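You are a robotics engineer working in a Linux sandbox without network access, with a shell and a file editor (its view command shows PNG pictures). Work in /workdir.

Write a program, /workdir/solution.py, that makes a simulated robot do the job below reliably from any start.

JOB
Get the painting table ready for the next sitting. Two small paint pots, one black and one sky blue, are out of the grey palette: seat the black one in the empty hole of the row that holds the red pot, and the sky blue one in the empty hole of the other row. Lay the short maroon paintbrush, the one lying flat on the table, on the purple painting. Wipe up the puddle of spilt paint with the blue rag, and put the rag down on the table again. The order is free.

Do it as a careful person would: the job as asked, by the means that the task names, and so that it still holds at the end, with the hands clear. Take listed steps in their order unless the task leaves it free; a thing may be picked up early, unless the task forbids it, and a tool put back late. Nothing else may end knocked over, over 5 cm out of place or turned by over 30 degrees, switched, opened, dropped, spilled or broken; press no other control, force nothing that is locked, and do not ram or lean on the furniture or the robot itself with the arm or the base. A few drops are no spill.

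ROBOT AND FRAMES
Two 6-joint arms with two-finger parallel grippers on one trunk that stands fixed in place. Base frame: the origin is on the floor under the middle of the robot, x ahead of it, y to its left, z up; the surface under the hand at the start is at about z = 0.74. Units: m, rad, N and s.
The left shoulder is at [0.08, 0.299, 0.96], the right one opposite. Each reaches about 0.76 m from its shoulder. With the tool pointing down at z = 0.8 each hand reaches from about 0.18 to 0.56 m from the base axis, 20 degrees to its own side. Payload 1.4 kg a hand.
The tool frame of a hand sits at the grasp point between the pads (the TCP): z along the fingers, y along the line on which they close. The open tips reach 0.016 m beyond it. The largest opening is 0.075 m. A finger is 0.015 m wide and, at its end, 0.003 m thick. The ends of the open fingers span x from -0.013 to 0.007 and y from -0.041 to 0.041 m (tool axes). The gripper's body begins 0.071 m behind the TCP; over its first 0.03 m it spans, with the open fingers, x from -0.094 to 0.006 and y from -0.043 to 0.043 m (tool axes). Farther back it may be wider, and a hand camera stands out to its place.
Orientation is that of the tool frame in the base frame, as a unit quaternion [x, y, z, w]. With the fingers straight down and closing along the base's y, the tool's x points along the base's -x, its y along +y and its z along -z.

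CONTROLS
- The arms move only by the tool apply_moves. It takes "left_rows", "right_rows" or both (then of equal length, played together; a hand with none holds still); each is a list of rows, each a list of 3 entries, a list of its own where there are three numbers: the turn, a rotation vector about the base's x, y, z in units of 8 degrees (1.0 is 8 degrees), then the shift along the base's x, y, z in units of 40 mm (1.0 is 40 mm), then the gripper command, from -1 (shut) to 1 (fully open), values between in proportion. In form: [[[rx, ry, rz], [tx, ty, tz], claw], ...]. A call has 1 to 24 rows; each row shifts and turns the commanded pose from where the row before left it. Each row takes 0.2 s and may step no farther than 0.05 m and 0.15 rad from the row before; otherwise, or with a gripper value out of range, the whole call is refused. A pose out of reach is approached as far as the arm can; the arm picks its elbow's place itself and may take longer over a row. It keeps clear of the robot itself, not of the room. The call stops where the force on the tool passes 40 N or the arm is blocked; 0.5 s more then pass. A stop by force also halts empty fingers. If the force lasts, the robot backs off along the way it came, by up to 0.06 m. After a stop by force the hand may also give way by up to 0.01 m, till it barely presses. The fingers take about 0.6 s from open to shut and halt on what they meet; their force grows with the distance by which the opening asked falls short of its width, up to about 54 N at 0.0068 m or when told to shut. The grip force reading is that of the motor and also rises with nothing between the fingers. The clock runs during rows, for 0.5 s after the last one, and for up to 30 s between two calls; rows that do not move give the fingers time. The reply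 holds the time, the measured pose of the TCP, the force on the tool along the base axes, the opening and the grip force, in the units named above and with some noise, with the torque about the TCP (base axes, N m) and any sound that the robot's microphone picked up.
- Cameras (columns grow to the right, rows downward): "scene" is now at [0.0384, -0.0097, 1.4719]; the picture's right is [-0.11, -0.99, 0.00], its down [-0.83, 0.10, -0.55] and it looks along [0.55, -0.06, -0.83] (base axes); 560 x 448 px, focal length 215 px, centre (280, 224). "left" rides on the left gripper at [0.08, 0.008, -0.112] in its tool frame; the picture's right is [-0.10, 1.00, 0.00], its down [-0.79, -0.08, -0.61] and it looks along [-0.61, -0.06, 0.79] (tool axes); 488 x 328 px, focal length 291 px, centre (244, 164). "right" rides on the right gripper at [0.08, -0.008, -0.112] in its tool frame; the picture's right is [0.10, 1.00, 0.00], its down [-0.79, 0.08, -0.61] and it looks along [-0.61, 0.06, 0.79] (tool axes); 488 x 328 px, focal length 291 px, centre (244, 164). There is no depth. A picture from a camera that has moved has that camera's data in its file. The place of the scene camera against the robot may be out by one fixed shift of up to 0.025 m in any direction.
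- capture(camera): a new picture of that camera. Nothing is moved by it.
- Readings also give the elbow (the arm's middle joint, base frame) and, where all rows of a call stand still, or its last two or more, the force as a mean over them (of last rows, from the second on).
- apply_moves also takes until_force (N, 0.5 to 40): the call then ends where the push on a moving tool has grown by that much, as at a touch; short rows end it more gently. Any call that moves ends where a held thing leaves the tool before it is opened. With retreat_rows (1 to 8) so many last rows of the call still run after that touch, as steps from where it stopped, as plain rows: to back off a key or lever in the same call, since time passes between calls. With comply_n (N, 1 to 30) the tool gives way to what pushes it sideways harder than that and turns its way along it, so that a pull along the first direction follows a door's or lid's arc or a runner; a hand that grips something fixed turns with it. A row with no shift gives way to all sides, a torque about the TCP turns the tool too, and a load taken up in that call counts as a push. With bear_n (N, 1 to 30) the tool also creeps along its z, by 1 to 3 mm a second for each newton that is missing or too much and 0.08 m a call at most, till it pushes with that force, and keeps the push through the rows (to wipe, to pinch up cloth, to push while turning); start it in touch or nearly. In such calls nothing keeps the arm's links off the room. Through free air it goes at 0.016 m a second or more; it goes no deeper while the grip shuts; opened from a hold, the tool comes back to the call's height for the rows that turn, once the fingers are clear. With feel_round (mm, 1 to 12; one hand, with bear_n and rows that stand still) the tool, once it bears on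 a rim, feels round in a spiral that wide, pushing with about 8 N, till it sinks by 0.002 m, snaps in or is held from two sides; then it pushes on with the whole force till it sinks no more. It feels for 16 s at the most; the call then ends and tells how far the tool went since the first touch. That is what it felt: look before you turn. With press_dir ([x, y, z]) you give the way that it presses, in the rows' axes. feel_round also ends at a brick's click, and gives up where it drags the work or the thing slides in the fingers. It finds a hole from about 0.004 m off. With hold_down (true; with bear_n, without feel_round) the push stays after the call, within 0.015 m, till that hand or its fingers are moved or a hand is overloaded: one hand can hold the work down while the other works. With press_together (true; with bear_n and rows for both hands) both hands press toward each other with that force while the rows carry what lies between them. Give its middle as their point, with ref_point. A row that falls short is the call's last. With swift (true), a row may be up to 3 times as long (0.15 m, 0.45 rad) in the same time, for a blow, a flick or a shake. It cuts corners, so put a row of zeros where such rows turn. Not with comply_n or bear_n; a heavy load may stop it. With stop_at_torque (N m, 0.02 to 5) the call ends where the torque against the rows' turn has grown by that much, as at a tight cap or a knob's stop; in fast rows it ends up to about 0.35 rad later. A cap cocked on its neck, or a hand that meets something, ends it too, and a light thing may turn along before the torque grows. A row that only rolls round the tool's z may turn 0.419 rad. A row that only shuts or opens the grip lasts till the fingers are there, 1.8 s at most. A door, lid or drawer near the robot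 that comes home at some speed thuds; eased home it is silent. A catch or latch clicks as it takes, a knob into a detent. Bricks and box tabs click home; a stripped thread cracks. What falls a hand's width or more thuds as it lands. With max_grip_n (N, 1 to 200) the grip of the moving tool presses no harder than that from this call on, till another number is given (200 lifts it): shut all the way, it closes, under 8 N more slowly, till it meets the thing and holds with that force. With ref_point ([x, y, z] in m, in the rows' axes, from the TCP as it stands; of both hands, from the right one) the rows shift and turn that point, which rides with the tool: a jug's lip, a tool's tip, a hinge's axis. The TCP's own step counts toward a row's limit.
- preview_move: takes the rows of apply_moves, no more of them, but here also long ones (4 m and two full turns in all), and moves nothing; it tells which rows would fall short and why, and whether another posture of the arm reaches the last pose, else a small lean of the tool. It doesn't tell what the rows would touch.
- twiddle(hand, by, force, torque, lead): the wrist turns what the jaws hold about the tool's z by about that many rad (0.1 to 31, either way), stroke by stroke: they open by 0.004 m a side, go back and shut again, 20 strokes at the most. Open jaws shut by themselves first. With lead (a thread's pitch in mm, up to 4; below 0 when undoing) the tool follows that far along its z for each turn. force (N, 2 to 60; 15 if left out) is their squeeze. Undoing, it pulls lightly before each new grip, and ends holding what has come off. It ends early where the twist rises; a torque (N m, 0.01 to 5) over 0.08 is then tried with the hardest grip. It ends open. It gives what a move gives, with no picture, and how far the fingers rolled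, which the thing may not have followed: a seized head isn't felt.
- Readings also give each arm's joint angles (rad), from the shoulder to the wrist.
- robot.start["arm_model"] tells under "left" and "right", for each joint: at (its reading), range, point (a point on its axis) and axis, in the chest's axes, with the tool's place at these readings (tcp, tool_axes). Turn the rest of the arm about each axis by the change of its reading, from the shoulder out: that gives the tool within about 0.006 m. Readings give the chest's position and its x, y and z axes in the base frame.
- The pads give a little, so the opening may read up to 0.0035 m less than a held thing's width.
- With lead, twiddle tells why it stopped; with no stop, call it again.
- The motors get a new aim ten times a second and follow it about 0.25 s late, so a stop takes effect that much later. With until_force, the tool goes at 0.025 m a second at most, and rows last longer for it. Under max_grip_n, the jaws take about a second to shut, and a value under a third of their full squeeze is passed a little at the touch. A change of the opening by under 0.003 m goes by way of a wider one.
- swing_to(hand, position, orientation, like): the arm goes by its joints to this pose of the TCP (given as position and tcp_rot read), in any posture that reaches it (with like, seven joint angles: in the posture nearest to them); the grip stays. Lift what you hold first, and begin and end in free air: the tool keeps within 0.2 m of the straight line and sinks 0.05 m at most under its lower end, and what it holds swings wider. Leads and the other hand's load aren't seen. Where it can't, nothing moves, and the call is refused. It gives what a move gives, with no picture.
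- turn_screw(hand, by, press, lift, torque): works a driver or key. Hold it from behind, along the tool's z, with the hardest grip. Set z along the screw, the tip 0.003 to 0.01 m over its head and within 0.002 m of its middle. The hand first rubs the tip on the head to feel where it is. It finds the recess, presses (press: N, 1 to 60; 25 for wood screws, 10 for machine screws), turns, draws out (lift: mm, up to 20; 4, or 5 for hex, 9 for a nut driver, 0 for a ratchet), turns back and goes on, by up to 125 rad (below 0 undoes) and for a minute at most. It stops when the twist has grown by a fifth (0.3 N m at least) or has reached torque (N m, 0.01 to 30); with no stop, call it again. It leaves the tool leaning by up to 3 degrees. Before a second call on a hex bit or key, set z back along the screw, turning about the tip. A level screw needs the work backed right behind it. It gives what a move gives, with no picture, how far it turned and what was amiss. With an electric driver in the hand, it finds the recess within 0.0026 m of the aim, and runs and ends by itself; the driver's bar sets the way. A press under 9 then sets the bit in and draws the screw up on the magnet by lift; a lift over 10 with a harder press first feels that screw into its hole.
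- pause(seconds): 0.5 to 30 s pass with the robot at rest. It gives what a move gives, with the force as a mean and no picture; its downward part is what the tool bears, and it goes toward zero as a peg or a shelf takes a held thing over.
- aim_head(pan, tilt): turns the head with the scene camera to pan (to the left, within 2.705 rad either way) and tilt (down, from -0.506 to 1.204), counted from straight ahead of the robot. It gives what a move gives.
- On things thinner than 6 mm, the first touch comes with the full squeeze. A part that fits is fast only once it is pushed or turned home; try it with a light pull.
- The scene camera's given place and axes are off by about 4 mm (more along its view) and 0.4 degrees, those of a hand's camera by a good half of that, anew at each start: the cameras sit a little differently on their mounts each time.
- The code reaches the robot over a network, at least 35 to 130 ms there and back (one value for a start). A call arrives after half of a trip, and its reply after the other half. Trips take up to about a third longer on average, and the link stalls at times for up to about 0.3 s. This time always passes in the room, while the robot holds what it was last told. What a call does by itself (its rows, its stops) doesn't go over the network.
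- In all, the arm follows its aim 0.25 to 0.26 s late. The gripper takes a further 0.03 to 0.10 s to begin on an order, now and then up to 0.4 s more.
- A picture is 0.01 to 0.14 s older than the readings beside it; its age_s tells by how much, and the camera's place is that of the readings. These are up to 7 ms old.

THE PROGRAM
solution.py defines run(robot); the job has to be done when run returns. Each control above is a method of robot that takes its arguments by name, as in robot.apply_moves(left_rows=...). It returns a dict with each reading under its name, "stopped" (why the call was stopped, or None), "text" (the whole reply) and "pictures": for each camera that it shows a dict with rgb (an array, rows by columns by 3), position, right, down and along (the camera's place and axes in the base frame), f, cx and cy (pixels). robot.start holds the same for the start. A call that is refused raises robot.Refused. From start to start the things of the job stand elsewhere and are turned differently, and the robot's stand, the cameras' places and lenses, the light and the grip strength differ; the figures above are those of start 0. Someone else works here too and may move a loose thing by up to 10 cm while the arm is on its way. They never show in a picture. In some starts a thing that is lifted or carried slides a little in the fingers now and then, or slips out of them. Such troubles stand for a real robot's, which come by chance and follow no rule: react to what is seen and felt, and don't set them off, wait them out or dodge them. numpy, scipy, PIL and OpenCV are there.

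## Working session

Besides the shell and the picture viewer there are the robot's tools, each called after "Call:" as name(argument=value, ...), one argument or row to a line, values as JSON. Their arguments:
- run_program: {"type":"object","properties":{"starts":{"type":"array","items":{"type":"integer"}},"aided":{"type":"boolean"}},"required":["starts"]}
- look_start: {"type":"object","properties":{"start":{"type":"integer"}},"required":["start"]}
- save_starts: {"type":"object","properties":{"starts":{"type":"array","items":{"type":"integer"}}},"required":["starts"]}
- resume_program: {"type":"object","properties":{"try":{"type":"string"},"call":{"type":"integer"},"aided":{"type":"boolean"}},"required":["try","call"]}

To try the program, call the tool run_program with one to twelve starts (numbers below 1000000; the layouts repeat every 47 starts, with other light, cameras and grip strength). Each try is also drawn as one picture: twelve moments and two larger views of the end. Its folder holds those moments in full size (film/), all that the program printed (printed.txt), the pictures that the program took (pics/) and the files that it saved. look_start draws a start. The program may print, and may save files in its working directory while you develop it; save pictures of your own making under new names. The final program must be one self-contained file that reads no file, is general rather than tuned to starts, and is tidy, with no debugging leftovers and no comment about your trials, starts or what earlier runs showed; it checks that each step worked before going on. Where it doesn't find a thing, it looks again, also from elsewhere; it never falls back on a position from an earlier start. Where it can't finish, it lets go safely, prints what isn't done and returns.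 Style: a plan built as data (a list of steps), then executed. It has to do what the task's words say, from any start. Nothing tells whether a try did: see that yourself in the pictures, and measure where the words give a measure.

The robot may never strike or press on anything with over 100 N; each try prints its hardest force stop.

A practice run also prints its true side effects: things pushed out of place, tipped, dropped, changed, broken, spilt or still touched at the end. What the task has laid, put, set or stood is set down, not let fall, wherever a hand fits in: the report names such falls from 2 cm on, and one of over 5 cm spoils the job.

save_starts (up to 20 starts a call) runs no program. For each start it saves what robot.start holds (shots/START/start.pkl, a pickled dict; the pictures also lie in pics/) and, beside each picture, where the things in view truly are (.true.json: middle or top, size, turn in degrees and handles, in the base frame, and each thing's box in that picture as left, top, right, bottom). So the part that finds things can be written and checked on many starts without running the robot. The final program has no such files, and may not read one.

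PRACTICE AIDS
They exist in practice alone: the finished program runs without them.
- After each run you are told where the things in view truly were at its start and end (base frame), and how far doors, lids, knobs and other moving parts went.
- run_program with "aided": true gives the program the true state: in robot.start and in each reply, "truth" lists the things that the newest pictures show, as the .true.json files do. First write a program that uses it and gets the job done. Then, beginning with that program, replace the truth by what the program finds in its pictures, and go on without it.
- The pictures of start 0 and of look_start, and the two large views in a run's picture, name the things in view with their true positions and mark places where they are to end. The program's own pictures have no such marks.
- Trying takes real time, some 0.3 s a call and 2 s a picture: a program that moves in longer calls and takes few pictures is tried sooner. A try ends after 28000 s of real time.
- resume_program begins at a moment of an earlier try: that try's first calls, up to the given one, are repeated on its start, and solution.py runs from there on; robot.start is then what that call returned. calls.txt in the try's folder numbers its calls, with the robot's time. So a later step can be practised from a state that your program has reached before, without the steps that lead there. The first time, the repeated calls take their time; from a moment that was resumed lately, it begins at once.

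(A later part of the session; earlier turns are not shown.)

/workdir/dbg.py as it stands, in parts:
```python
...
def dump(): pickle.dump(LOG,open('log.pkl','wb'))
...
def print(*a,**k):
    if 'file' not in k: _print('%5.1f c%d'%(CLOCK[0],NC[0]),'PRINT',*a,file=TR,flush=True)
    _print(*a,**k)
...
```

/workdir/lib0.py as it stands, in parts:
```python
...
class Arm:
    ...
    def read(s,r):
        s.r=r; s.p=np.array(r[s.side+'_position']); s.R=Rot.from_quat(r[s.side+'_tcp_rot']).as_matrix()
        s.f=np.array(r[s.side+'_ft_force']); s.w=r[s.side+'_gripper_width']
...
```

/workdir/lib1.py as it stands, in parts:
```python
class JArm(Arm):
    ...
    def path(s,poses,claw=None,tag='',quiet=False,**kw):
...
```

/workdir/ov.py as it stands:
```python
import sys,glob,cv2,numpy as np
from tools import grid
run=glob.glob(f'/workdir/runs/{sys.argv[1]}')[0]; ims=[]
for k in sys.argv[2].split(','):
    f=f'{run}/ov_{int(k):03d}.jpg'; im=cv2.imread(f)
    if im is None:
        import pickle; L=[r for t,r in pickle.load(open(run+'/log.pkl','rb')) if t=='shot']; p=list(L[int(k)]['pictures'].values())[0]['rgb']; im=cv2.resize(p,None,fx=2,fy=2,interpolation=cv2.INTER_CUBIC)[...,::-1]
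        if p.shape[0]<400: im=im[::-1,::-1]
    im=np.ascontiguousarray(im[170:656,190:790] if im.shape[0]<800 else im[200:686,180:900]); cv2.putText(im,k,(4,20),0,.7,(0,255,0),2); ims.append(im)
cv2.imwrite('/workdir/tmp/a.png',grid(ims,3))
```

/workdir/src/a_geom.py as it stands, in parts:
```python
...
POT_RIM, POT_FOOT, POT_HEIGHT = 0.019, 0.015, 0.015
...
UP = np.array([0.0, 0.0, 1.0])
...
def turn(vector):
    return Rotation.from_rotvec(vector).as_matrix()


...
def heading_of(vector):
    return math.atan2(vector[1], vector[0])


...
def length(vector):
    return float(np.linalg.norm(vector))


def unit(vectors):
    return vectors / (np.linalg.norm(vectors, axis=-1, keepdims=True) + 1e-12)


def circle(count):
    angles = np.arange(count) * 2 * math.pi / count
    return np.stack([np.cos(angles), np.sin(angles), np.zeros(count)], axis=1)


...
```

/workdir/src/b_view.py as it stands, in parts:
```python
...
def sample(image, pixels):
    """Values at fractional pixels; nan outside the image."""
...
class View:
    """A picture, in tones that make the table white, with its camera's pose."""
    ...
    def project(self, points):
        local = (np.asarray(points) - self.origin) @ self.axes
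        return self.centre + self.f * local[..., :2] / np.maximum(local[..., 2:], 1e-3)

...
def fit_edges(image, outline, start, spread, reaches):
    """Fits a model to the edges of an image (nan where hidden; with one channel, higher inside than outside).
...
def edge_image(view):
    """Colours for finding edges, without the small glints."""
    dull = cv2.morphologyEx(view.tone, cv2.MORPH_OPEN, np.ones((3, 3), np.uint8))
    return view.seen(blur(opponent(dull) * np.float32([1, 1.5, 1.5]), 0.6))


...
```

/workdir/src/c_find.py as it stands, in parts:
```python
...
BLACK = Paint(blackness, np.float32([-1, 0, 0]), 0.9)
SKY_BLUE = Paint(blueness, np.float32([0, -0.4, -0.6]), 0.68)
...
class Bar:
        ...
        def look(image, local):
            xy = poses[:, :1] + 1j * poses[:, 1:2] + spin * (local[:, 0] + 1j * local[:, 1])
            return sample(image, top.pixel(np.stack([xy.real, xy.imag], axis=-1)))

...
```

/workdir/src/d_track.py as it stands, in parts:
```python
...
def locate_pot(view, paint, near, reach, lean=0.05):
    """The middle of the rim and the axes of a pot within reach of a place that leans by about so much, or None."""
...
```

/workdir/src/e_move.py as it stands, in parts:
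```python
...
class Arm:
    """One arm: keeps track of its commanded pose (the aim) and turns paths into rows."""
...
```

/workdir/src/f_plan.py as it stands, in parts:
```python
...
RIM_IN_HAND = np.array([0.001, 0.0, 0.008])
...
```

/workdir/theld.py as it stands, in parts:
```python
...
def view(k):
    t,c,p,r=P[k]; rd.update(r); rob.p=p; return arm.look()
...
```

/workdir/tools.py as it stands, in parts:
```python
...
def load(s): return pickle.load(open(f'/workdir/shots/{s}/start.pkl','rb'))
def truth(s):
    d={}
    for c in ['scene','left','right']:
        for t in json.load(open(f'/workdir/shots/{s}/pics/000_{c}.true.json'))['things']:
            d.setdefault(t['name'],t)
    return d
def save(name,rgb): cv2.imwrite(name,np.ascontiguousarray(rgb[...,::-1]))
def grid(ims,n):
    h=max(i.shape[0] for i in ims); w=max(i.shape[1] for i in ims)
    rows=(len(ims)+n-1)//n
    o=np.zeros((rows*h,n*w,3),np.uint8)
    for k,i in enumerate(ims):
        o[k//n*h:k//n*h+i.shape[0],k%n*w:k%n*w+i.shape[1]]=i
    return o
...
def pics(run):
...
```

```bash
cd /workdir && cat tools.py theld.py; ls runs; for r in runs/*; do [ -f $r/trace.txt ] && echo $r $(grep -c ' pot ' $r/trace.txt) $(grep -c held $r/trace.txt); done; grep -n preview *.py | head
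```

```text
import pickle, json, numpy as np, cv2
def load(s): return pickle.load(open(f'/workdir/shots/{s}/start.pkl','rb'))
def truth(s):
    d={}
    for c in ['scene','left','right']:
        for t in json.load(open(f'/workdir/shots/{s}/pics/000_{c}.true.json'))['things']:
            d.setdefault(t['name'],t)
    return d
def save(name,rgb): cv2.imwrite(name,np.ascontiguousarray(rgb[...,::-1]))
def grid(ims,n):
    h=max(i.shape[0] for i in ims); w=max(i.shape[1] for i in ims)
    rows=(len(ims)+n-1)//n
    o=np.zeros((rows*h,n*w,3),np.uint8)
    for k,i in enumerate(ims):
        o[k//n*h:k//n*h+i.shape[0],k%n*w:k%n*w+i.shape[1]]=i
    return o
def proj(p,X):
    X=np.asarray(X,float)-np.asarray(p['position']); z=X@np.asarray(p['along'])
    return np.stack([p['cx']+p['f']*(X@np.asarray(p['right']))/z,p['cy']+p['f']*(X@np.asarray(p['down']))/z],-1)
def topview(p,c,half,res,z=0.74):
    n=int(2*half/res); g=(np.arange(n)-n/2+.5)*res
    X=np.stack(np.broadcast_arrays(c[0]-g[:,None],c[1]-g[None,:],z),-1)
    uv=proj(p,X).astype(np.float32)-.5
    return cv2.remap(p['rgb'],uv[...,0],uv[...,1],cv2.INTER_CUBIC)
import glob,os
def last(n=1): return sorted(glob.glob('/workdir/runs/*'))[-n:]
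def pics(run):
    L=pickle.load(open(run+'/log.pkl','rb'))
    from scipy.spatial.transform import Rotation
    st={k:v for k,v in load(int(run.split('start')[1].split('_')[0])%47).items() if k!='pictures'}; out=[]
    for t,r in L:
        if t=='move':
            if 'qc' in r: st[r['side']+'_position']=r['p']; st[r['side']+'_tcp_rot']=Rotation.from_matrix(r['R']).as_quat()
            else: st.update(r)
        else:
            for c,p in r['pictures'].items(): out.append((t,c,p,{**st,**r}))
    return out
def sheet(run,name,n=4,sel=None,crop=None):
    ims=[]
    for k,(t,c,p,r) in enumerate(pics(run)):
        if sel is not None and k not in sel: continue
        im=p['rgb'][::-1,::-1].copy() if c!='scene' else p['rgb'][60:388,36:524].copy()
        cv2.putText(im,f'{k} {t}',(4,322),0,.5,(0,255,0),1); ims.append(im)
    save(name,grid(ims,n))
for f in 'a_geom b_view c_find d_hide d_track e_move f_plan g_job'.split(): exec(open(f'src/{f}.py').read())
from tools import *
import types,sys,time
np.set_printoptions(suppress=True,precision=1,linewidth=200)
run='runs/011_start4'; P=pics(run); s=load(4)
class Rob:
    start=s
    def capture(self,camera): return {'pictures':{camera:self.p}}
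rob=Rob(); rd=dict(s); arm=Arm(rob,'right',rd); arm.camera_offsets=[np.array([1,-.3,-3])/1e3]
def view(k):
    t,c,p,r=P[k]; rd.update(r); rob.p=p; return arm.look()
ims=[]
for paint,first,last,scene,empty,rim0,ax0 in ((BLACK,9,22,2,(0,1),[-2.9,0,7.2],[-37.8,-2,-43]),(BLACK,30,37,23,(0,1),[-.6,0,11.1],[-37.8,-2,-43]),(SKY_BLUE,44,59,39,(0,),[3.2,0,10.3],[-28.9,-3.5,-49.4])):
    sv=View(P[scene][2]); sv.balance(); sv.origin+=[.0013,-.0084,0]; pal=find_palette(sv); pal.empty=empty
    z=unit(np.array(ax0)); y=unit(np.cross(z,[1,0,0])); A=np.array([np.cross(y,z),y,z]).T; rim0=np.array(rim0)/1e3
    values=np.zeros(6)
    for k in range(first,last+1):
        v=view(k); pos,hand=arm.pose
        def pose(x): return pos+hand@(rim0+[x[0],0,x[1]]), hand@about('y',x[2])@A
        def outline(x):
            r,a=pose(x); return cup_outline(v,r,POT_RIM,POT_HEIGHT,a,96)
        out=''
        for img in (edge_image(v),edge_image(v)@paint.contrast):
            x,sight,on=fit_edges(img,outline,np.zeros(3),np.array([.002,.002,.06]),(8,6,4,3,2,2))
            r,a=pose(x); foot=(r-POT_HEIGHT*a[:,2]-pos)@hand
            out+=' | %s %4.1f foot %s %d/%d'%(x[:2]*1e3,np.degrees(x[2]),foot*1e3,on.sum(),sight.sum())
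            if img.ndim==3: px=outline(x)[0]
        h=HeldPot(arm,paint,rim0,A); body=[rim0+(radius*circle(12)-d*UP)@A.T for radius,d in ((POT_RIM,0),(POT_FOOT,POT_HEIGHT))]
        v.hide_hull(pos+np.concatenate(body)@hand.T,3)
        im=cv2.resize(v.rgb.astype(np.uint8),None,fx=2,fy=2,interpolation=cv2.INTER_CUBIC)
        if k>first:
            t0=time.time(); f=locate_palette(v,pal,pos,values,.12 if k==first+1 else .012)
            out+=' || %s %s %s %.1fs'%(None if f is None else np.degrees(f[:3]),None if f is None else f[3:]*1e3,np.array(v.info),time.time()-t0)
            if f is not None:
                values=f
                for q in palette_outline(v.corrected(f,pos),pal)[0]: cv2.circle(im,tuple((q*2-.5).round().astype(int).tolist()),1,(0,255,0),-1)
        for q in px: cv2.circle(im,tuple((q*2-.5).round().astype(int).tolist()),1,(255,255,0),-1)
        print(k,out)
        if k in (9,13,19,34,44,49,52,55,59): ims.append(im[::-1,::-1][250:600,250:750])
save('tmp/a.png',grid(ims,3))
004_start0
005_start4
006_start0
006_start4
007_start1
007_start10
007_start11
007_start12
007_start18
007_start19
007_start3
007_start32
007_start44
007_start45
007_start54
007_start9
008_start0
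008_start4
009_start4
010_start0
011_start0
011_start4
012_start2
013_start2
014_start1
014_start12
runs/010_start0 34 24
runs/011_start0 19 4
runs/011_start4 69 45
runs/012_start2 10 9
runs/013_start2 0 0
runs/014_start1 32 14
runs/014_start12 20 10
e1.py:26:    r=robot.preview_move(left_rows=[[[0,0,0],[5,0,0],1]]); print(r['text'])
```

```bash
cd /workdir && python ov.py '014_start1' 3,11,12,13,14,15,17,18,27
```

```text
(no output)
```

View /workdir/tmp/a.png

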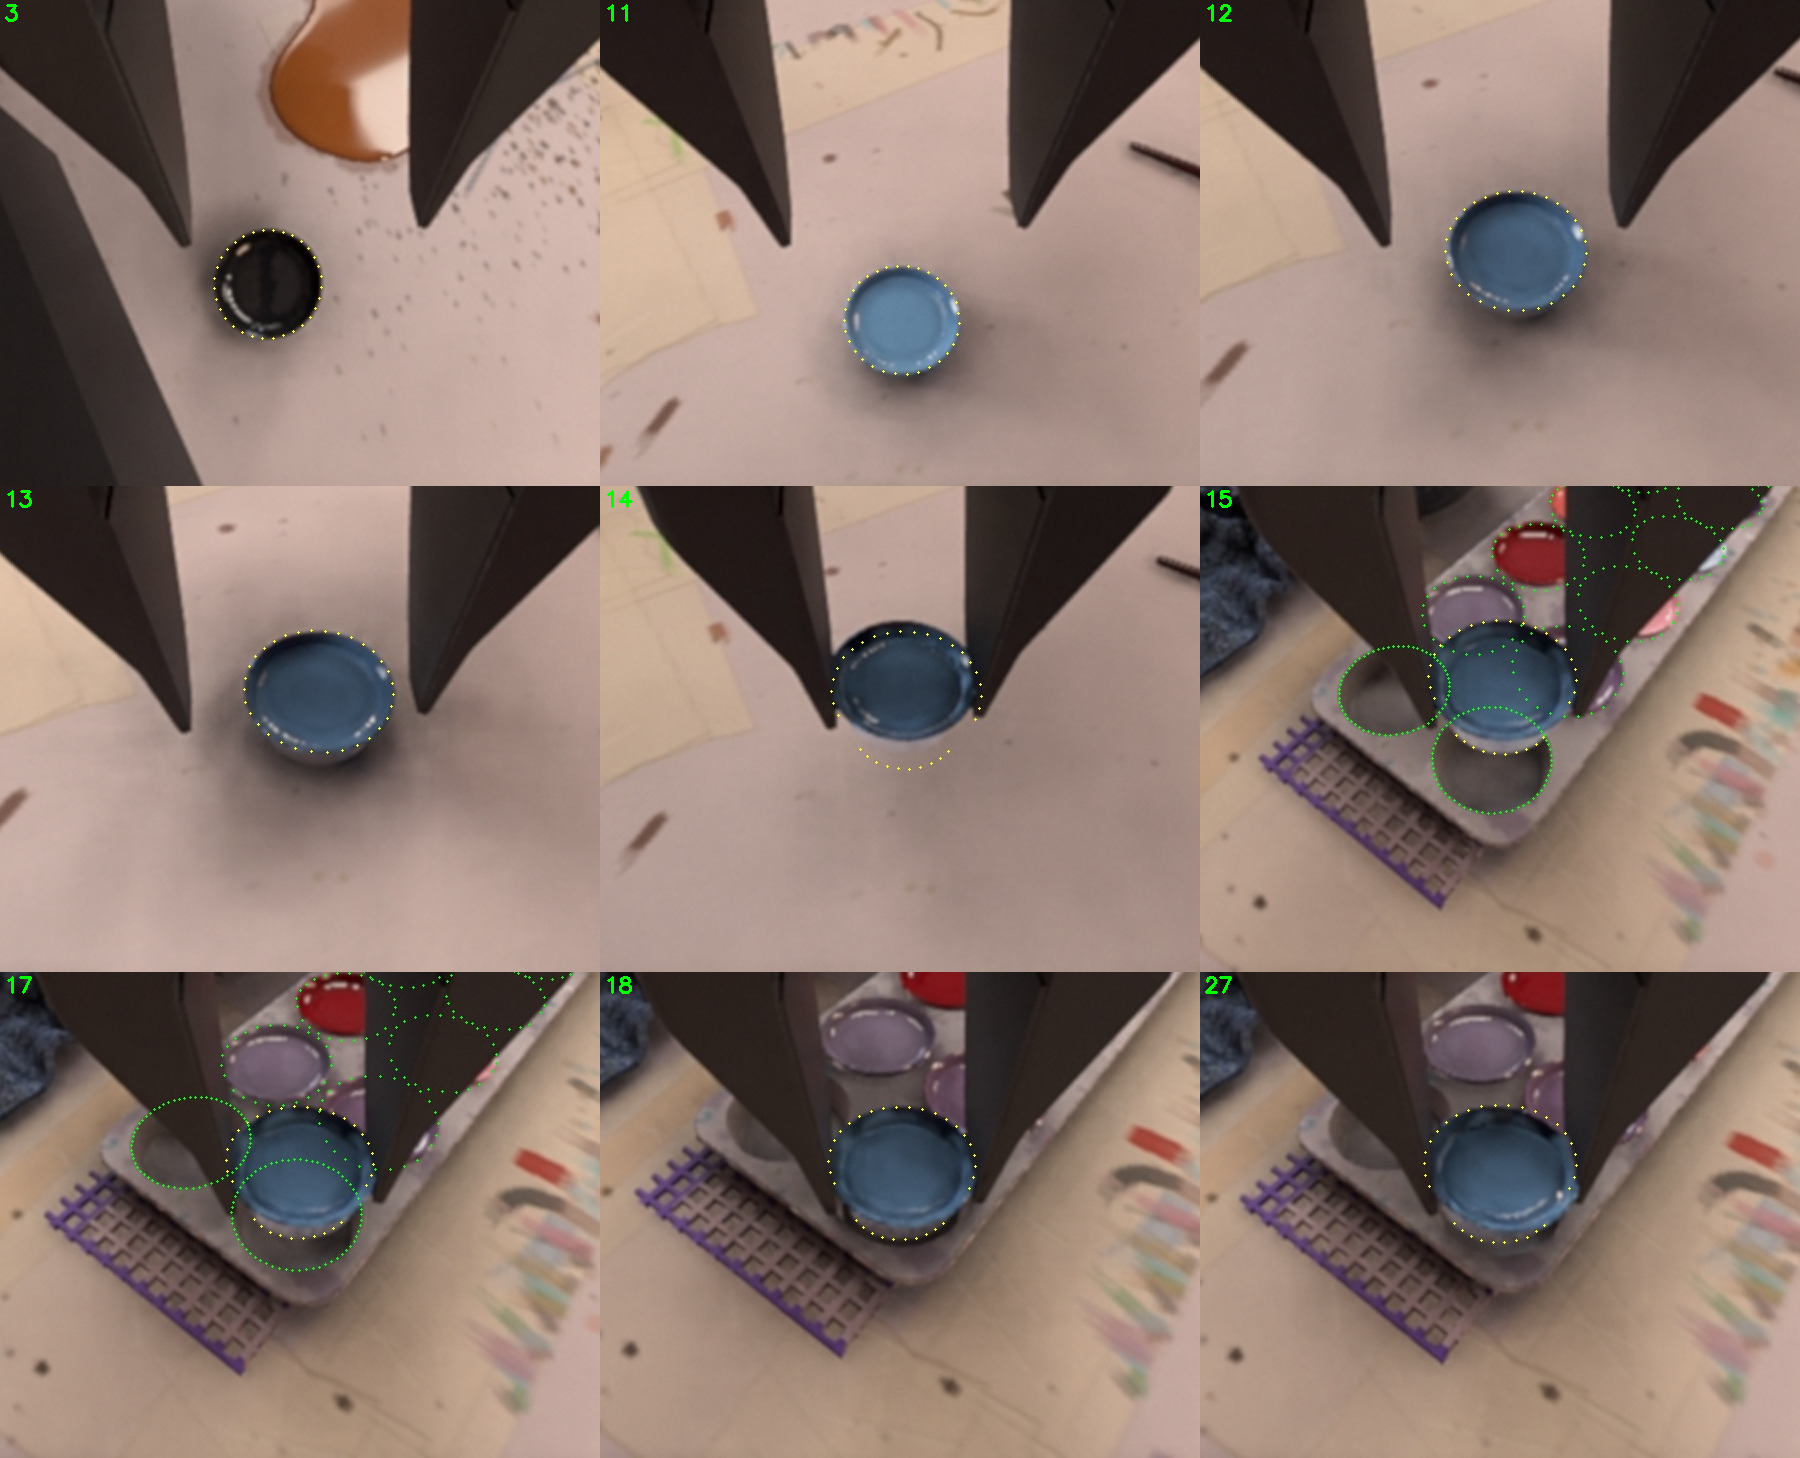

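```bash
cd /workdir && for r in 010_start0 011_start0 011_start4 012_start2; do echo == $r; grep -E ' pot |PLAN pot|grip|held' runs/$r/trace.txt | cut -c1-130 | head -12; done
```

```text
== 010_start0
 41.4 c19  p3 pot [270.1 284.1 748.1][1.0 -1.6] 96 92 1.26
 42.6 c21  p4 pot [270.6 282.8 747.5][1.1 -1.3] 96 92 1.17
 43.6 c23  p5 pot [270.8 280.7 748.4][0.9 -1.5] 96 92 1.15
 44.7 c25  p6 pot [270.8 280.5 748.7][1.1 -1.7] 96 90 1.14
 47.6 c26 grip 0 -> 0.0349 16.9 [270.8 279.2 755.8]
 48.5 c28  p7 pot [265.8 277.9 782.0][2.2 -1.9] 49 47 0.00
 48.5 c28    held [1.8 -2.0 6.7] [-14.4 -0.1 -55.4] tcp [267.5 279.0 788.9]
 52.4 c30  p8 pot [509.7 333.6 795.1][-0.2 2.4] 48 46 0.00
 52.4 c30    held [1.9 -1.2 7.0] [-13.6 1.6 -55.6] tcp [509.2 334.8 802.3]
 56.5 c33  p9 pot [541.3 361.1 780.5][-0.8 5.6] 49 46 0.00
 56.5 c33    held [1.6 -1.2 5.8] [-14.3 5.0 -55.2] tcp [540.9 362.3 786.5]
 60.2 c38  p10 pot [539.1 362.4 769.4][-0.3 5.9] 47 45 0.00
== 011_start0
 40.2 c19  p3 pot [271.5 285.1 752.7][0.9 -1.5] 96 93 1.24
 40.2 c19 PRINT seat the black pot in the red pot's row: the pot stands out of this grasp's reach
 41.7 c20 grip 0.07 -> 0.07 0.1 [266.8 290.5 840.1]
 62.0 c30  p5 pot [271.7 284.1 752.6][1.1 -1.1] 96 92 1.24
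 62.0 c30 PRINT seat the black pot in the red pot's row: the pot stands out of this grasp's reach
 63.5 c31 grip 0.07 -> 0.0701 0.1 [268.7 289.8 839.2]
 85.8 c41  p7 pot [367.8 283.8 753.2][1.7 -0.8] 96 96 1.27
 86.9 c43  p8 pot [368.6 283.3 752.3][0.9 -1.6] 96 96 1.27
 89.5 c47  p9 pot [368.7 281.7 753.2][1.6 -1.3] 96 96 1.30
 91.4 c50  p10 pot [369.1 280.2 753.0][1.2 -1.4] 96 96 1.21
 94.7 c51 grip 0 -> 0.0357 16.6 [370.0 282.0 761.1]
 95.6 c53  p11 pot [367.8 281.7 785.9][1.6 -1.7] 54 53 0.00
== 011_start4
 41.1 c19  p3 pot [480.0 42.1 760.0][-1.2 -3.4] 96 66 1.10
 42.2 c21  p4 pot [477.4 41.5 760.1][-0.7 -3.2] 96 67 1.15
 43.3 c23  p5 pot [477.2 42.7 760.6][-0.2 -2.0] 96 63 1.20
 44.4 c25  p6 pot [474.9 39.9 761.0][-0.2 -2.9] 96 73 1.21
 47.0 c29  p7 pot [475.9 40.0 761.6][-0.0 -2.7] 96 72 1.16
 49.5 c33  p8 pot [475.8 39.1 761.7][0.1 -2.5] 96 73 1.19
 52.5 c34 grip 0 -> 0.037 16.0 [469.5 34.8 765.8]
 53.4 c36  p9 pot [474.8 39.1 787.6][0.1 -2.5] 52 46 0.00
 53.4 c36    held [-2.9 0.9 7.2] [-37.8 -2.0 -43.0] tcp [469.9 34.0 790.9]
 56.2 c38  p10 pot [599.2 -53.9 794.4][-3.4 -3.0] 52 31 0.00
 56.2 c38    held [-3.4 0.0 7.1] [-37.5 -2.6 -43.3] tcp [591.8 -54.0 797.1]
 59.7 c41  p11 pot [644.2 -57.8 791.2][1.5 -5.2] 53 31 0.00
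== 012_start2
 29.4 c15 PLAN pot [253.0 325.0 755.0] [544.0 311.5 765.5] 1.09 left h1.23 t0.14 l0.00 h0.72 t0.14 l0.00
 45.6 c19  p3 pot [252.2 329.5 755.9][-1.1 0.6] 1.11 96 94
 48.6 c23  p4 pot [251.1 330.6 755.4][-1.2 0.3] 1.12 96 91
 49.8 c25  p5 pot [250.4 330.9 755.1][-1.1 0.4] 1.11 96 90
 52.1 c26 grip left 0.000 -> 0.0371 20.9 [251.0 330.2 762.8]
 53.0 c28    held [-1.3 0.0 9.0] [-11.8 0.9 -56.1] 63 62 tcp [247.3 328.9 797.2]
 57.3 c30    held [-0.5 0.0 8.4] [-12.7 0.9 -55.9] 62 59 tcp [543.8 313.2 804.2]
 61.9 c33    held [-1.1 0.0 8.9] [-12.2 0.9 -56.0] 63 58 tcp [540.5 308.9 786.9]
 66.2 c38    held [-0.6 0.0 8.6] [-12.4 0.9 -55.9] 62 60 tcp [541.6 308.9 775.7]
 68.8 c39 grip left 0.045 -> 0.0453 0.1 [540.6 308.9 773.3]
 70.7 c42  p10 pot [543.9 311.5 758.1][-0.3 -0.1] 1.20 96 94
 79.7 c47 PLAN pot [341.0 89.0 755.0] [542.4 264.6 765.5] 0.76 left h-0.64 t0.14 l0.00 h-0.77 t0.14 l0.00
```

```bash
cd /workdir && cat > dset.py <<'E'
# data set of hand pictures with pots, from the logs
for f in 'a_geom b_view c_find d_hide d_track e_move f_plan g_job'.split(): exec(open(f'/workdir/src/{f}.py').read())
from tools import *
import re,sys,time
np.set_printoptions(suppress=True,precision=1,linewidth=200)
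class Rob:
    def capture(self,camera): return {'pictures':{camera:self.p}}
def hand_views(run):
    """yields k, view, pose, opening, side"""
    rob=Rob(); rob.start=load(int(run.split('start')[1].split('_')[0])%47); rd=dict(rob.start)
    arms={s:Arm(rob,s,rd) for s in ('left','right')}
    for k,(t,c,p,r) in enumerate(pics(run)):
        if c=='scene': continue
        rd.update(r); rob.p=p; a=arms[c]; v=a.look()
        yield k,v,a.pose,a.opening,c
def build(runs):
    out=[]
    for run in runs:
        tr=open(run+'/trace.txt').read()
        near={int(m[1]):np.array(list(map(float,m[2].split())))/1e3 for m in re.finditer(r' p(\d+) pot \[([^\]]*)\]',tr)}
        none={int(m[1]) for m in re.finditer(r' p(\d+) pot None',tr)}
        pal={int(m[1]) for m in re.finditer(r' p(\d+) palette',tr)}
        for k,v,pose,o,side in hand_views(run):
            kind='held' if .03<o<.04 else None if k not in near and k not in none else 'hole' if k in pal else 'table'
            if not kind: continue
            n=near.get(k); 
            if kind=='held': n=pose[0]+pose[1]@RIM_IN_HAND
            elif n is None: n=out[-1]['near'] if kind=='table' else out[-1]['near']-[0,0,.006]
            col=np.nanmedian(sample(v.tone,v.project(n+.008*circle(12))),axis=0)
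            out.append(dict(run=run,k=k,kind=kind,near=n,view=v.__dict__,pose=pose,opening=o,side=side,blue=bool(col[2]>col[0]*1.15 and col[2]>.2)))
    return out
def items():
    D=pickle.load(open('/workdir/tmp/dset.pkl','rb'))
    for d in D:
        v=View.__new__(View); v.__dict__.update(d['view']); d['view']=v
    return D
def crop(v,c,px=(),half=70,z=3,txt=''):
    u=v.project(c); M=np.float32([[-z,0,z*(u[0]-.5)+half*z],[0,-z,z*(u[1]-.5)+half*z*.8]])
    im=cv2.warpAffine((v.tone.clip(0,1.3)**.7*205).astype(np.uint8),M,(2*half*z,int(1.6*half*z)),flags=cv2.INTER_CUBIC)
    for P,col in px:
        for q in P[np.isfinite(P[:,0])]: cv2.circle(im,tuple((M@[*(q-.5),1]).round().clip(-999,9999).astype(int).tolist()),1,col,-1)
    cv2.putText(im,txt,(3,16),0,.5,(0,255,0),1); return im
if __name__=='__main__':
    D=build([r for r in sorted(glob.glob('/workdir/runs/*')) if os.path.exists(r+'/trace.txt') and '013_' not in r])
    pickle.dump(D,open('/workdir/tmp/dset.pkl','wb'))
    import itertools
    for key,g in itertools.groupby(D,key=lambda d:(d['run'][-12:],d['kind'],d['blue'])): print(key,[d['k'] for d in g])
E
python dset.py
```

```text
('s/010_start0', 'table', False) [3, 4, 5, 6]
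('s/010_start0', 'held', False) [7]
('s/010_start0', 'held', True) [8]
('s/010_start0', 'held', False) [9, 10]
('s/010_start0', 'held', True) [11, 12, 13, 14, 15, 16, 17, 18]
('s/010_start0', 'table', False) [20, 21, 22, 23]
('s/010_start0', 'held', False) [24]
('s/010_start0', 'held', True) [25, 26, 27, 28, 29, 30, 31, 32, 33, 34, 35]
('s/011_start0', 'table', False) [3, 5]
('s/011_start0', 'table', True) [7, 8, 9, 10]
('s/011_start0', 'held', True) [11, 12]
('s/011_start0', 'table', True) [14, 15, 16, 17, 18]
('s/011_start0', 'held', True) [19, 20]
('s/011_start4', 'table', False) [3, 4, 5, 6, 7, 8]
('s/011_start4', 'held', False) [9, 10]
('s/011_start4', 'held', True) [11, 12, 13, 14, 15, 16, 17, 18, 19, 20, 21]
('s/011_start4', 'held', False) [22]
('s/011_start4', 'table', False) [24, 25, 26, 27, 28, 29]
('s/011_start4', 'held', False) [30, 31, 32, 33, 34, 35]
('s/011_start4', 'held', True) [36]
('s/011_start4', 'held', False) [37]
('s/011_start4', 'hole', True) [38]
('s/011_start4', 'table', True) [40, 41, 42, 43]
('s/011_start4', 'held', True) [44, 45, 46, 47, 48, 49, 50, 51, 52, 53, 54, 55, 56, 57, 58, 59]
('s/011_start4', 'table', True) [61, 62, 63, 64]
('s/011_start4', 'held', True) [65, 66, 67, 68, 69, 70, 71]
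('s/011_start4', 'hole', True) [72]
('s/012_start2', 'table', False) [3, 4, 5]
('s/012_start2', 'held', False) [6, 7, 8, 9]
('s/012_start2', 'hole', True) [10]
('s/012_start2', 'table', True) [12, 13, 14]
('s/012_start2', 'held', True) [15, 16, 17, 18, 19]
('s/012_start2', 'hole', True) [20]
('s/014_start1', 'table', False) [3, 4, 6, 7, 9]
('s/014_start1', 'table', True) [11, 12, 13]
('s/014_start1', 'held', True) [14, 15, 16, 17, 18]
('s/014_start1', 'table', True) [20, 21, 22, 23]
('s/014_start1', 'held', True) [24, 25, 26, 27]
('s/014_start1', 'table', True) [29, 30, 31, 32]
('s/014_start1', 'held', True) [33, 34, 35, 36, 37]
('/014_start12', 'table', False) [3, 4, 6, 7, 8, 9]
('/014_start12', 'held', False) [10, 11, 12, 13, 14]
('/014_start12', 'hole', True) [15]
('/014_start12', 'hole', False) [17]
('/014_start12', 'table', True) [19, 20, 21]
('/014_start12', 'held', True) [22, 23, 24, 25, 26]
('/014_start12', 'hole', True) [27]
```

```bash
cd /workdir && cat > tpot2.py <<'E'
exec(open('dset.py').read().split("if __name__")[0])
LASTBLACK={'010_start0':99,'011_start0':5,'011_start4':38,'012_start2':10,'014_start1':9,'014_start12':17}
D=items()
for d in D: d['run']=d['run'].split('/')[-1]; d['paint']=BLACK if d['k']<=LASTBLACK[d['run']] else SKY_BLUE
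def get(run,k): return next(d for d in D if d['run']==run and d['k']==k)
def pot_outline(view, rim, axes):
    eye = (view.origin - rim) @ axes
    taper = (POT_RIM - POT_FOOT) / POT_HEIGHT
    span = math.acos(min((POT_RIM + taper * eye[2]) / length(eye[:2]), 1))
    depths = np.r_[np.linspace(0.25, 0.85, 8), np.ones(24), np.linspace(0.85, 0.25, 8)] * POT_HEIGHT
    angles = heading_of(eye) + span * np.r_[-np.ones(8), np.linspace(-0.85, 0.85, 24), np.ones(8)]
    radii = POT_RIM - taper * depths
    body = np.stack([radii * np.cos(angles), radii * np.sin(angles), -depths], axis=1)
    ring, body = (view.project(rim + part @ axes.T) for part in (POT_RIM * circle(64), body))
    normals = np.r_[np.roll(ring, -1, axis=0) - np.roll(ring, 1, axis=0), np.gradient(body, axis=0)]
    return np.r_[ring, body + 9999 * (span < 0.5)], unit(normals)[:, ::-1] * [-1, 1]
if __name__=='__main__':
    ims=[]
    for run,k in (('014_start12',19),('014_start12',20),('014_start12',21),('011_start4',41),('011_start4',43),('012_start2',14)):
        d=get(run,k); rim,ax=locate_pot(d['view'],d['paint'],d['near'],.012)
        px,n=pot_outline(d['view'],rim,ax)
        ims.append(crop(d['view'],rim,[(px,(255,255,0)),(px+3*n,(255,0,0))],half=55,z=5,txt=f'{run} {k}'))
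    save('tmp/a.png',grid(ims,3))
E
python tpot2.py
```

```text
(no output)
```

View /workdir/tmp/a.png

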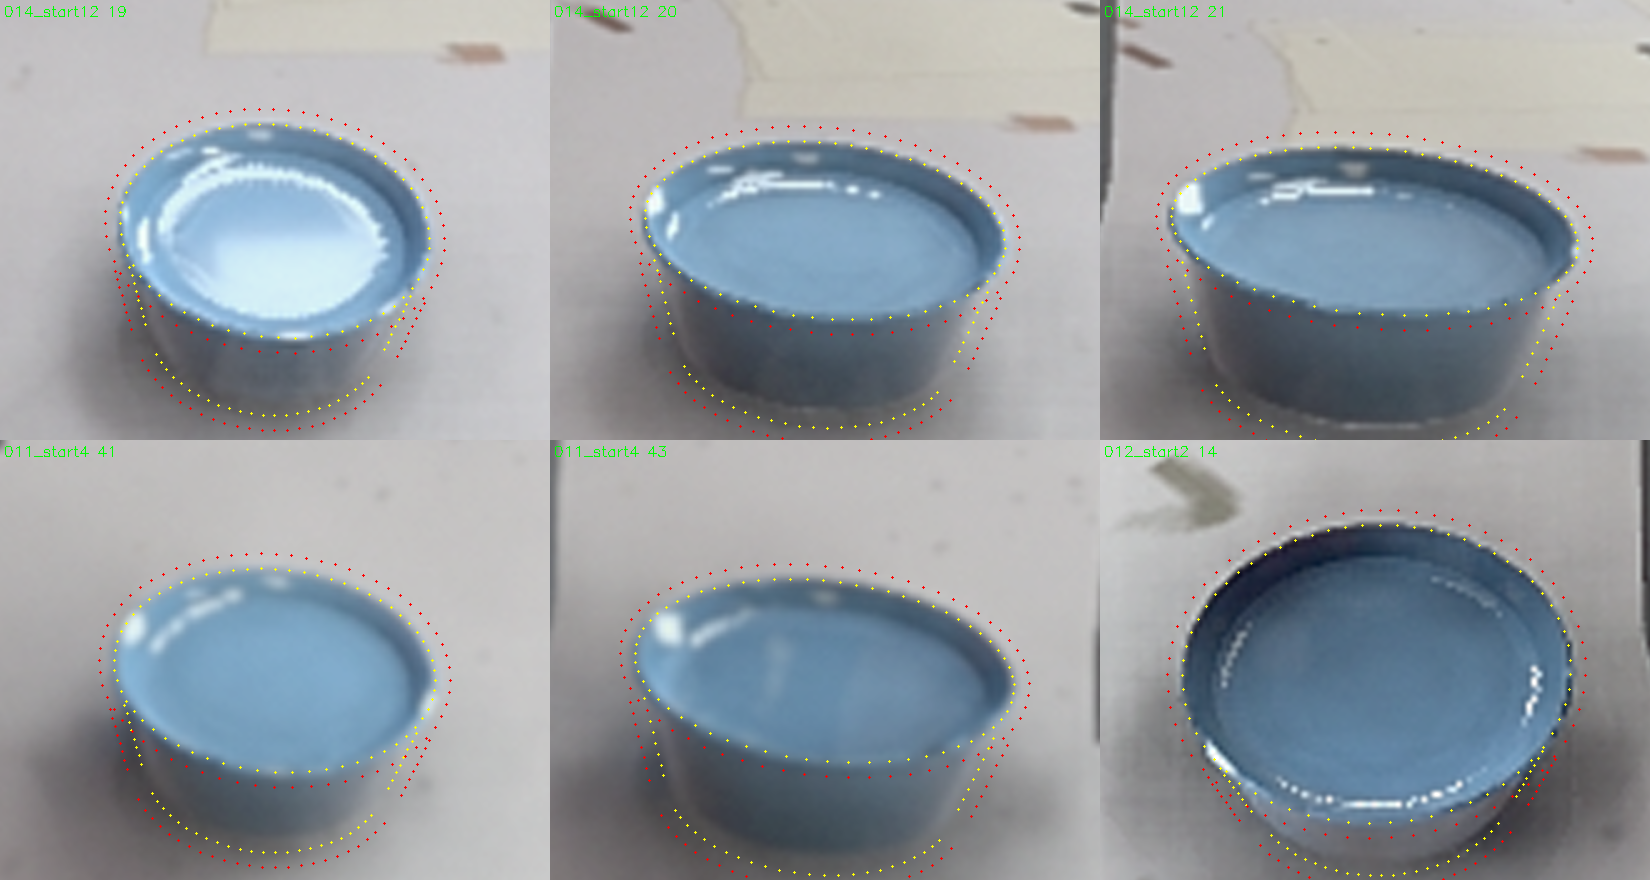

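```bash
cd /workdir && python -c "
from tools import *
t=truth(2); print(t['black paint pot'])" && cat > tshape.py <<'E'
exec(open('tpot2.py').read().split("if __name__=='__main__':\n    ims")[0])
def outline(view, rim, axes, top, foot, h):
    eye = (view.origin - rim) @ axes
    taper = (top - foot) / h
    span = math.acos(min((top + taper * eye[2]) / length(eye[:2]), 1))
    depths = np.r_[np.linspace(0.25, 0.8, 10), np.ones(24), np.linspace(0.8, 0.25, 10)] * h
    angles = heading_of(eye) + span * np.r_[-np.ones(10), np.linspace(-0.8, 0.8, 24), np.ones(10)]
    radii = top - taper * depths
    body = np.stack([radii * np.cos(angles), radii * np.sin(angles), -depths], axis=1)
    ring, body = (view.project(rim + part @ axes.T) for part in (POT_RIM * circle(64), body))
    normals = np.r_[np.roll(ring, -1, axis=0) - np.roll(ring, 1, axis=0), np.gradient(body, axis=0)]
    return np.r_[ring, body + 9999 * (span < 0.5)], unit(normals)[:, ::-1] * [-1, 1]
ims=[]
for run,k,near in (('014_start12',6,None),('014_start12',7,None),('014_start12',8,(.507,.0075,.747)),('014_start12',9,(.507,.0075,.747)),('011_start4',4,None),('011_start4',7,None),('011_start4',28,None),('011_start4',9,(.4748,.0391,.7876)),('014_start12',21,None),('014_start12',22,None),('011_start4',44,None),('012_start2',5,None)):
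    d=get(run,k); v=d['view']; rim=np.array(near) if near else d['near']
    img=edge_image(v) if d['paint'] is SKY_BLUE else edge_image(v)@BLACK.contrast
    f=lambda x:outline(v,rim+x[:3],turn([*x[3:5],0]),*x[5:])
    x,s,on=fit_edges(img,f,np.array([0,0,0,0,0,.018,.0143,.0137]),np.array([.006,.006,.006,.04,.04,.001,.001,.001]),(8,6,4,3,2,2,1.5,1.5))
    print(run,k,(rim+x[:3])*1e3,np.degrees(x[3:5]),(x[5:]*1e3).round(2).tolist(),s.sum(),on.sum())
    px=f(x)[0]; ims.append(crop(v,rim+x[:3]-.004*UP,[(px[on],(255,255,0)),(px[~on],(255,0,0))],half=55,z=4,txt=f'{run} {k}'))
save('tmp/a.png',grid(ims,4))
E
python tshape.py
```

```text
{'name': 'black paint pot', 'centre': [0.25, 0.329, 0.748], 'size': [0.038, 0.038, 0.015], 'yaw': -107.0, 'tilt': 0, 'foot_top_z': [0.74, 0.755], 'box': [141, 270, 156, 283]}
014_start12 6 [505.1   5.9 745.3] [-0.1  0.8] [18.18, 14.04, 13.17] 108 88
014_start12 7 [505.4   6.6 747.1] [-0.3  1.8] [18.18, 14.4, 13.02] 108 90
014_start12 8 [505.8   7.7 747.7] [-0.5  1.6] [18.29, 14.56, 13.13] 108 89
014_start12 9 [506.3   6.6 748.2] [-0.5  1.7] [18.33, 14.31, 13.21] 108 95
011_start4 4 [477.   41.  760.6] [ 2.7 -0.1] [18.13, 14.49, 13.19] 108 77
011_start4 7 [475.6  39.6 761.7] [2.5 0.2] [18.25, 14.51, 13.16] 108 90
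011_start4 28 [479.7  41.2 762.3] [ 2.7 -0.2] [18.26, 14.39, 13.14] 108 93
011_start4 9 [475.7  39.3 787.4] [ 2.4 -0. ] [18.31, 13.88, 13.57] 63 58
014_start12 21 [408.5 -73.5 748.4] [-0.  2.] [18.17, 14.33, 13.32] 108 101
014_start12 22 [406.2 -74.3 777.1] [-0.9  2.6] [17.92, 14.83, 13.77] 65 63
011_start4 44 [351.5  64.3 788.8] [1.3 1.1] [17.64, 14.43, 13.82] 75 70
012_start2 5 [250.3 330.7 755.4] [-0.6 -1. ] [18.61, 14.45, 13.72] 108 71
```

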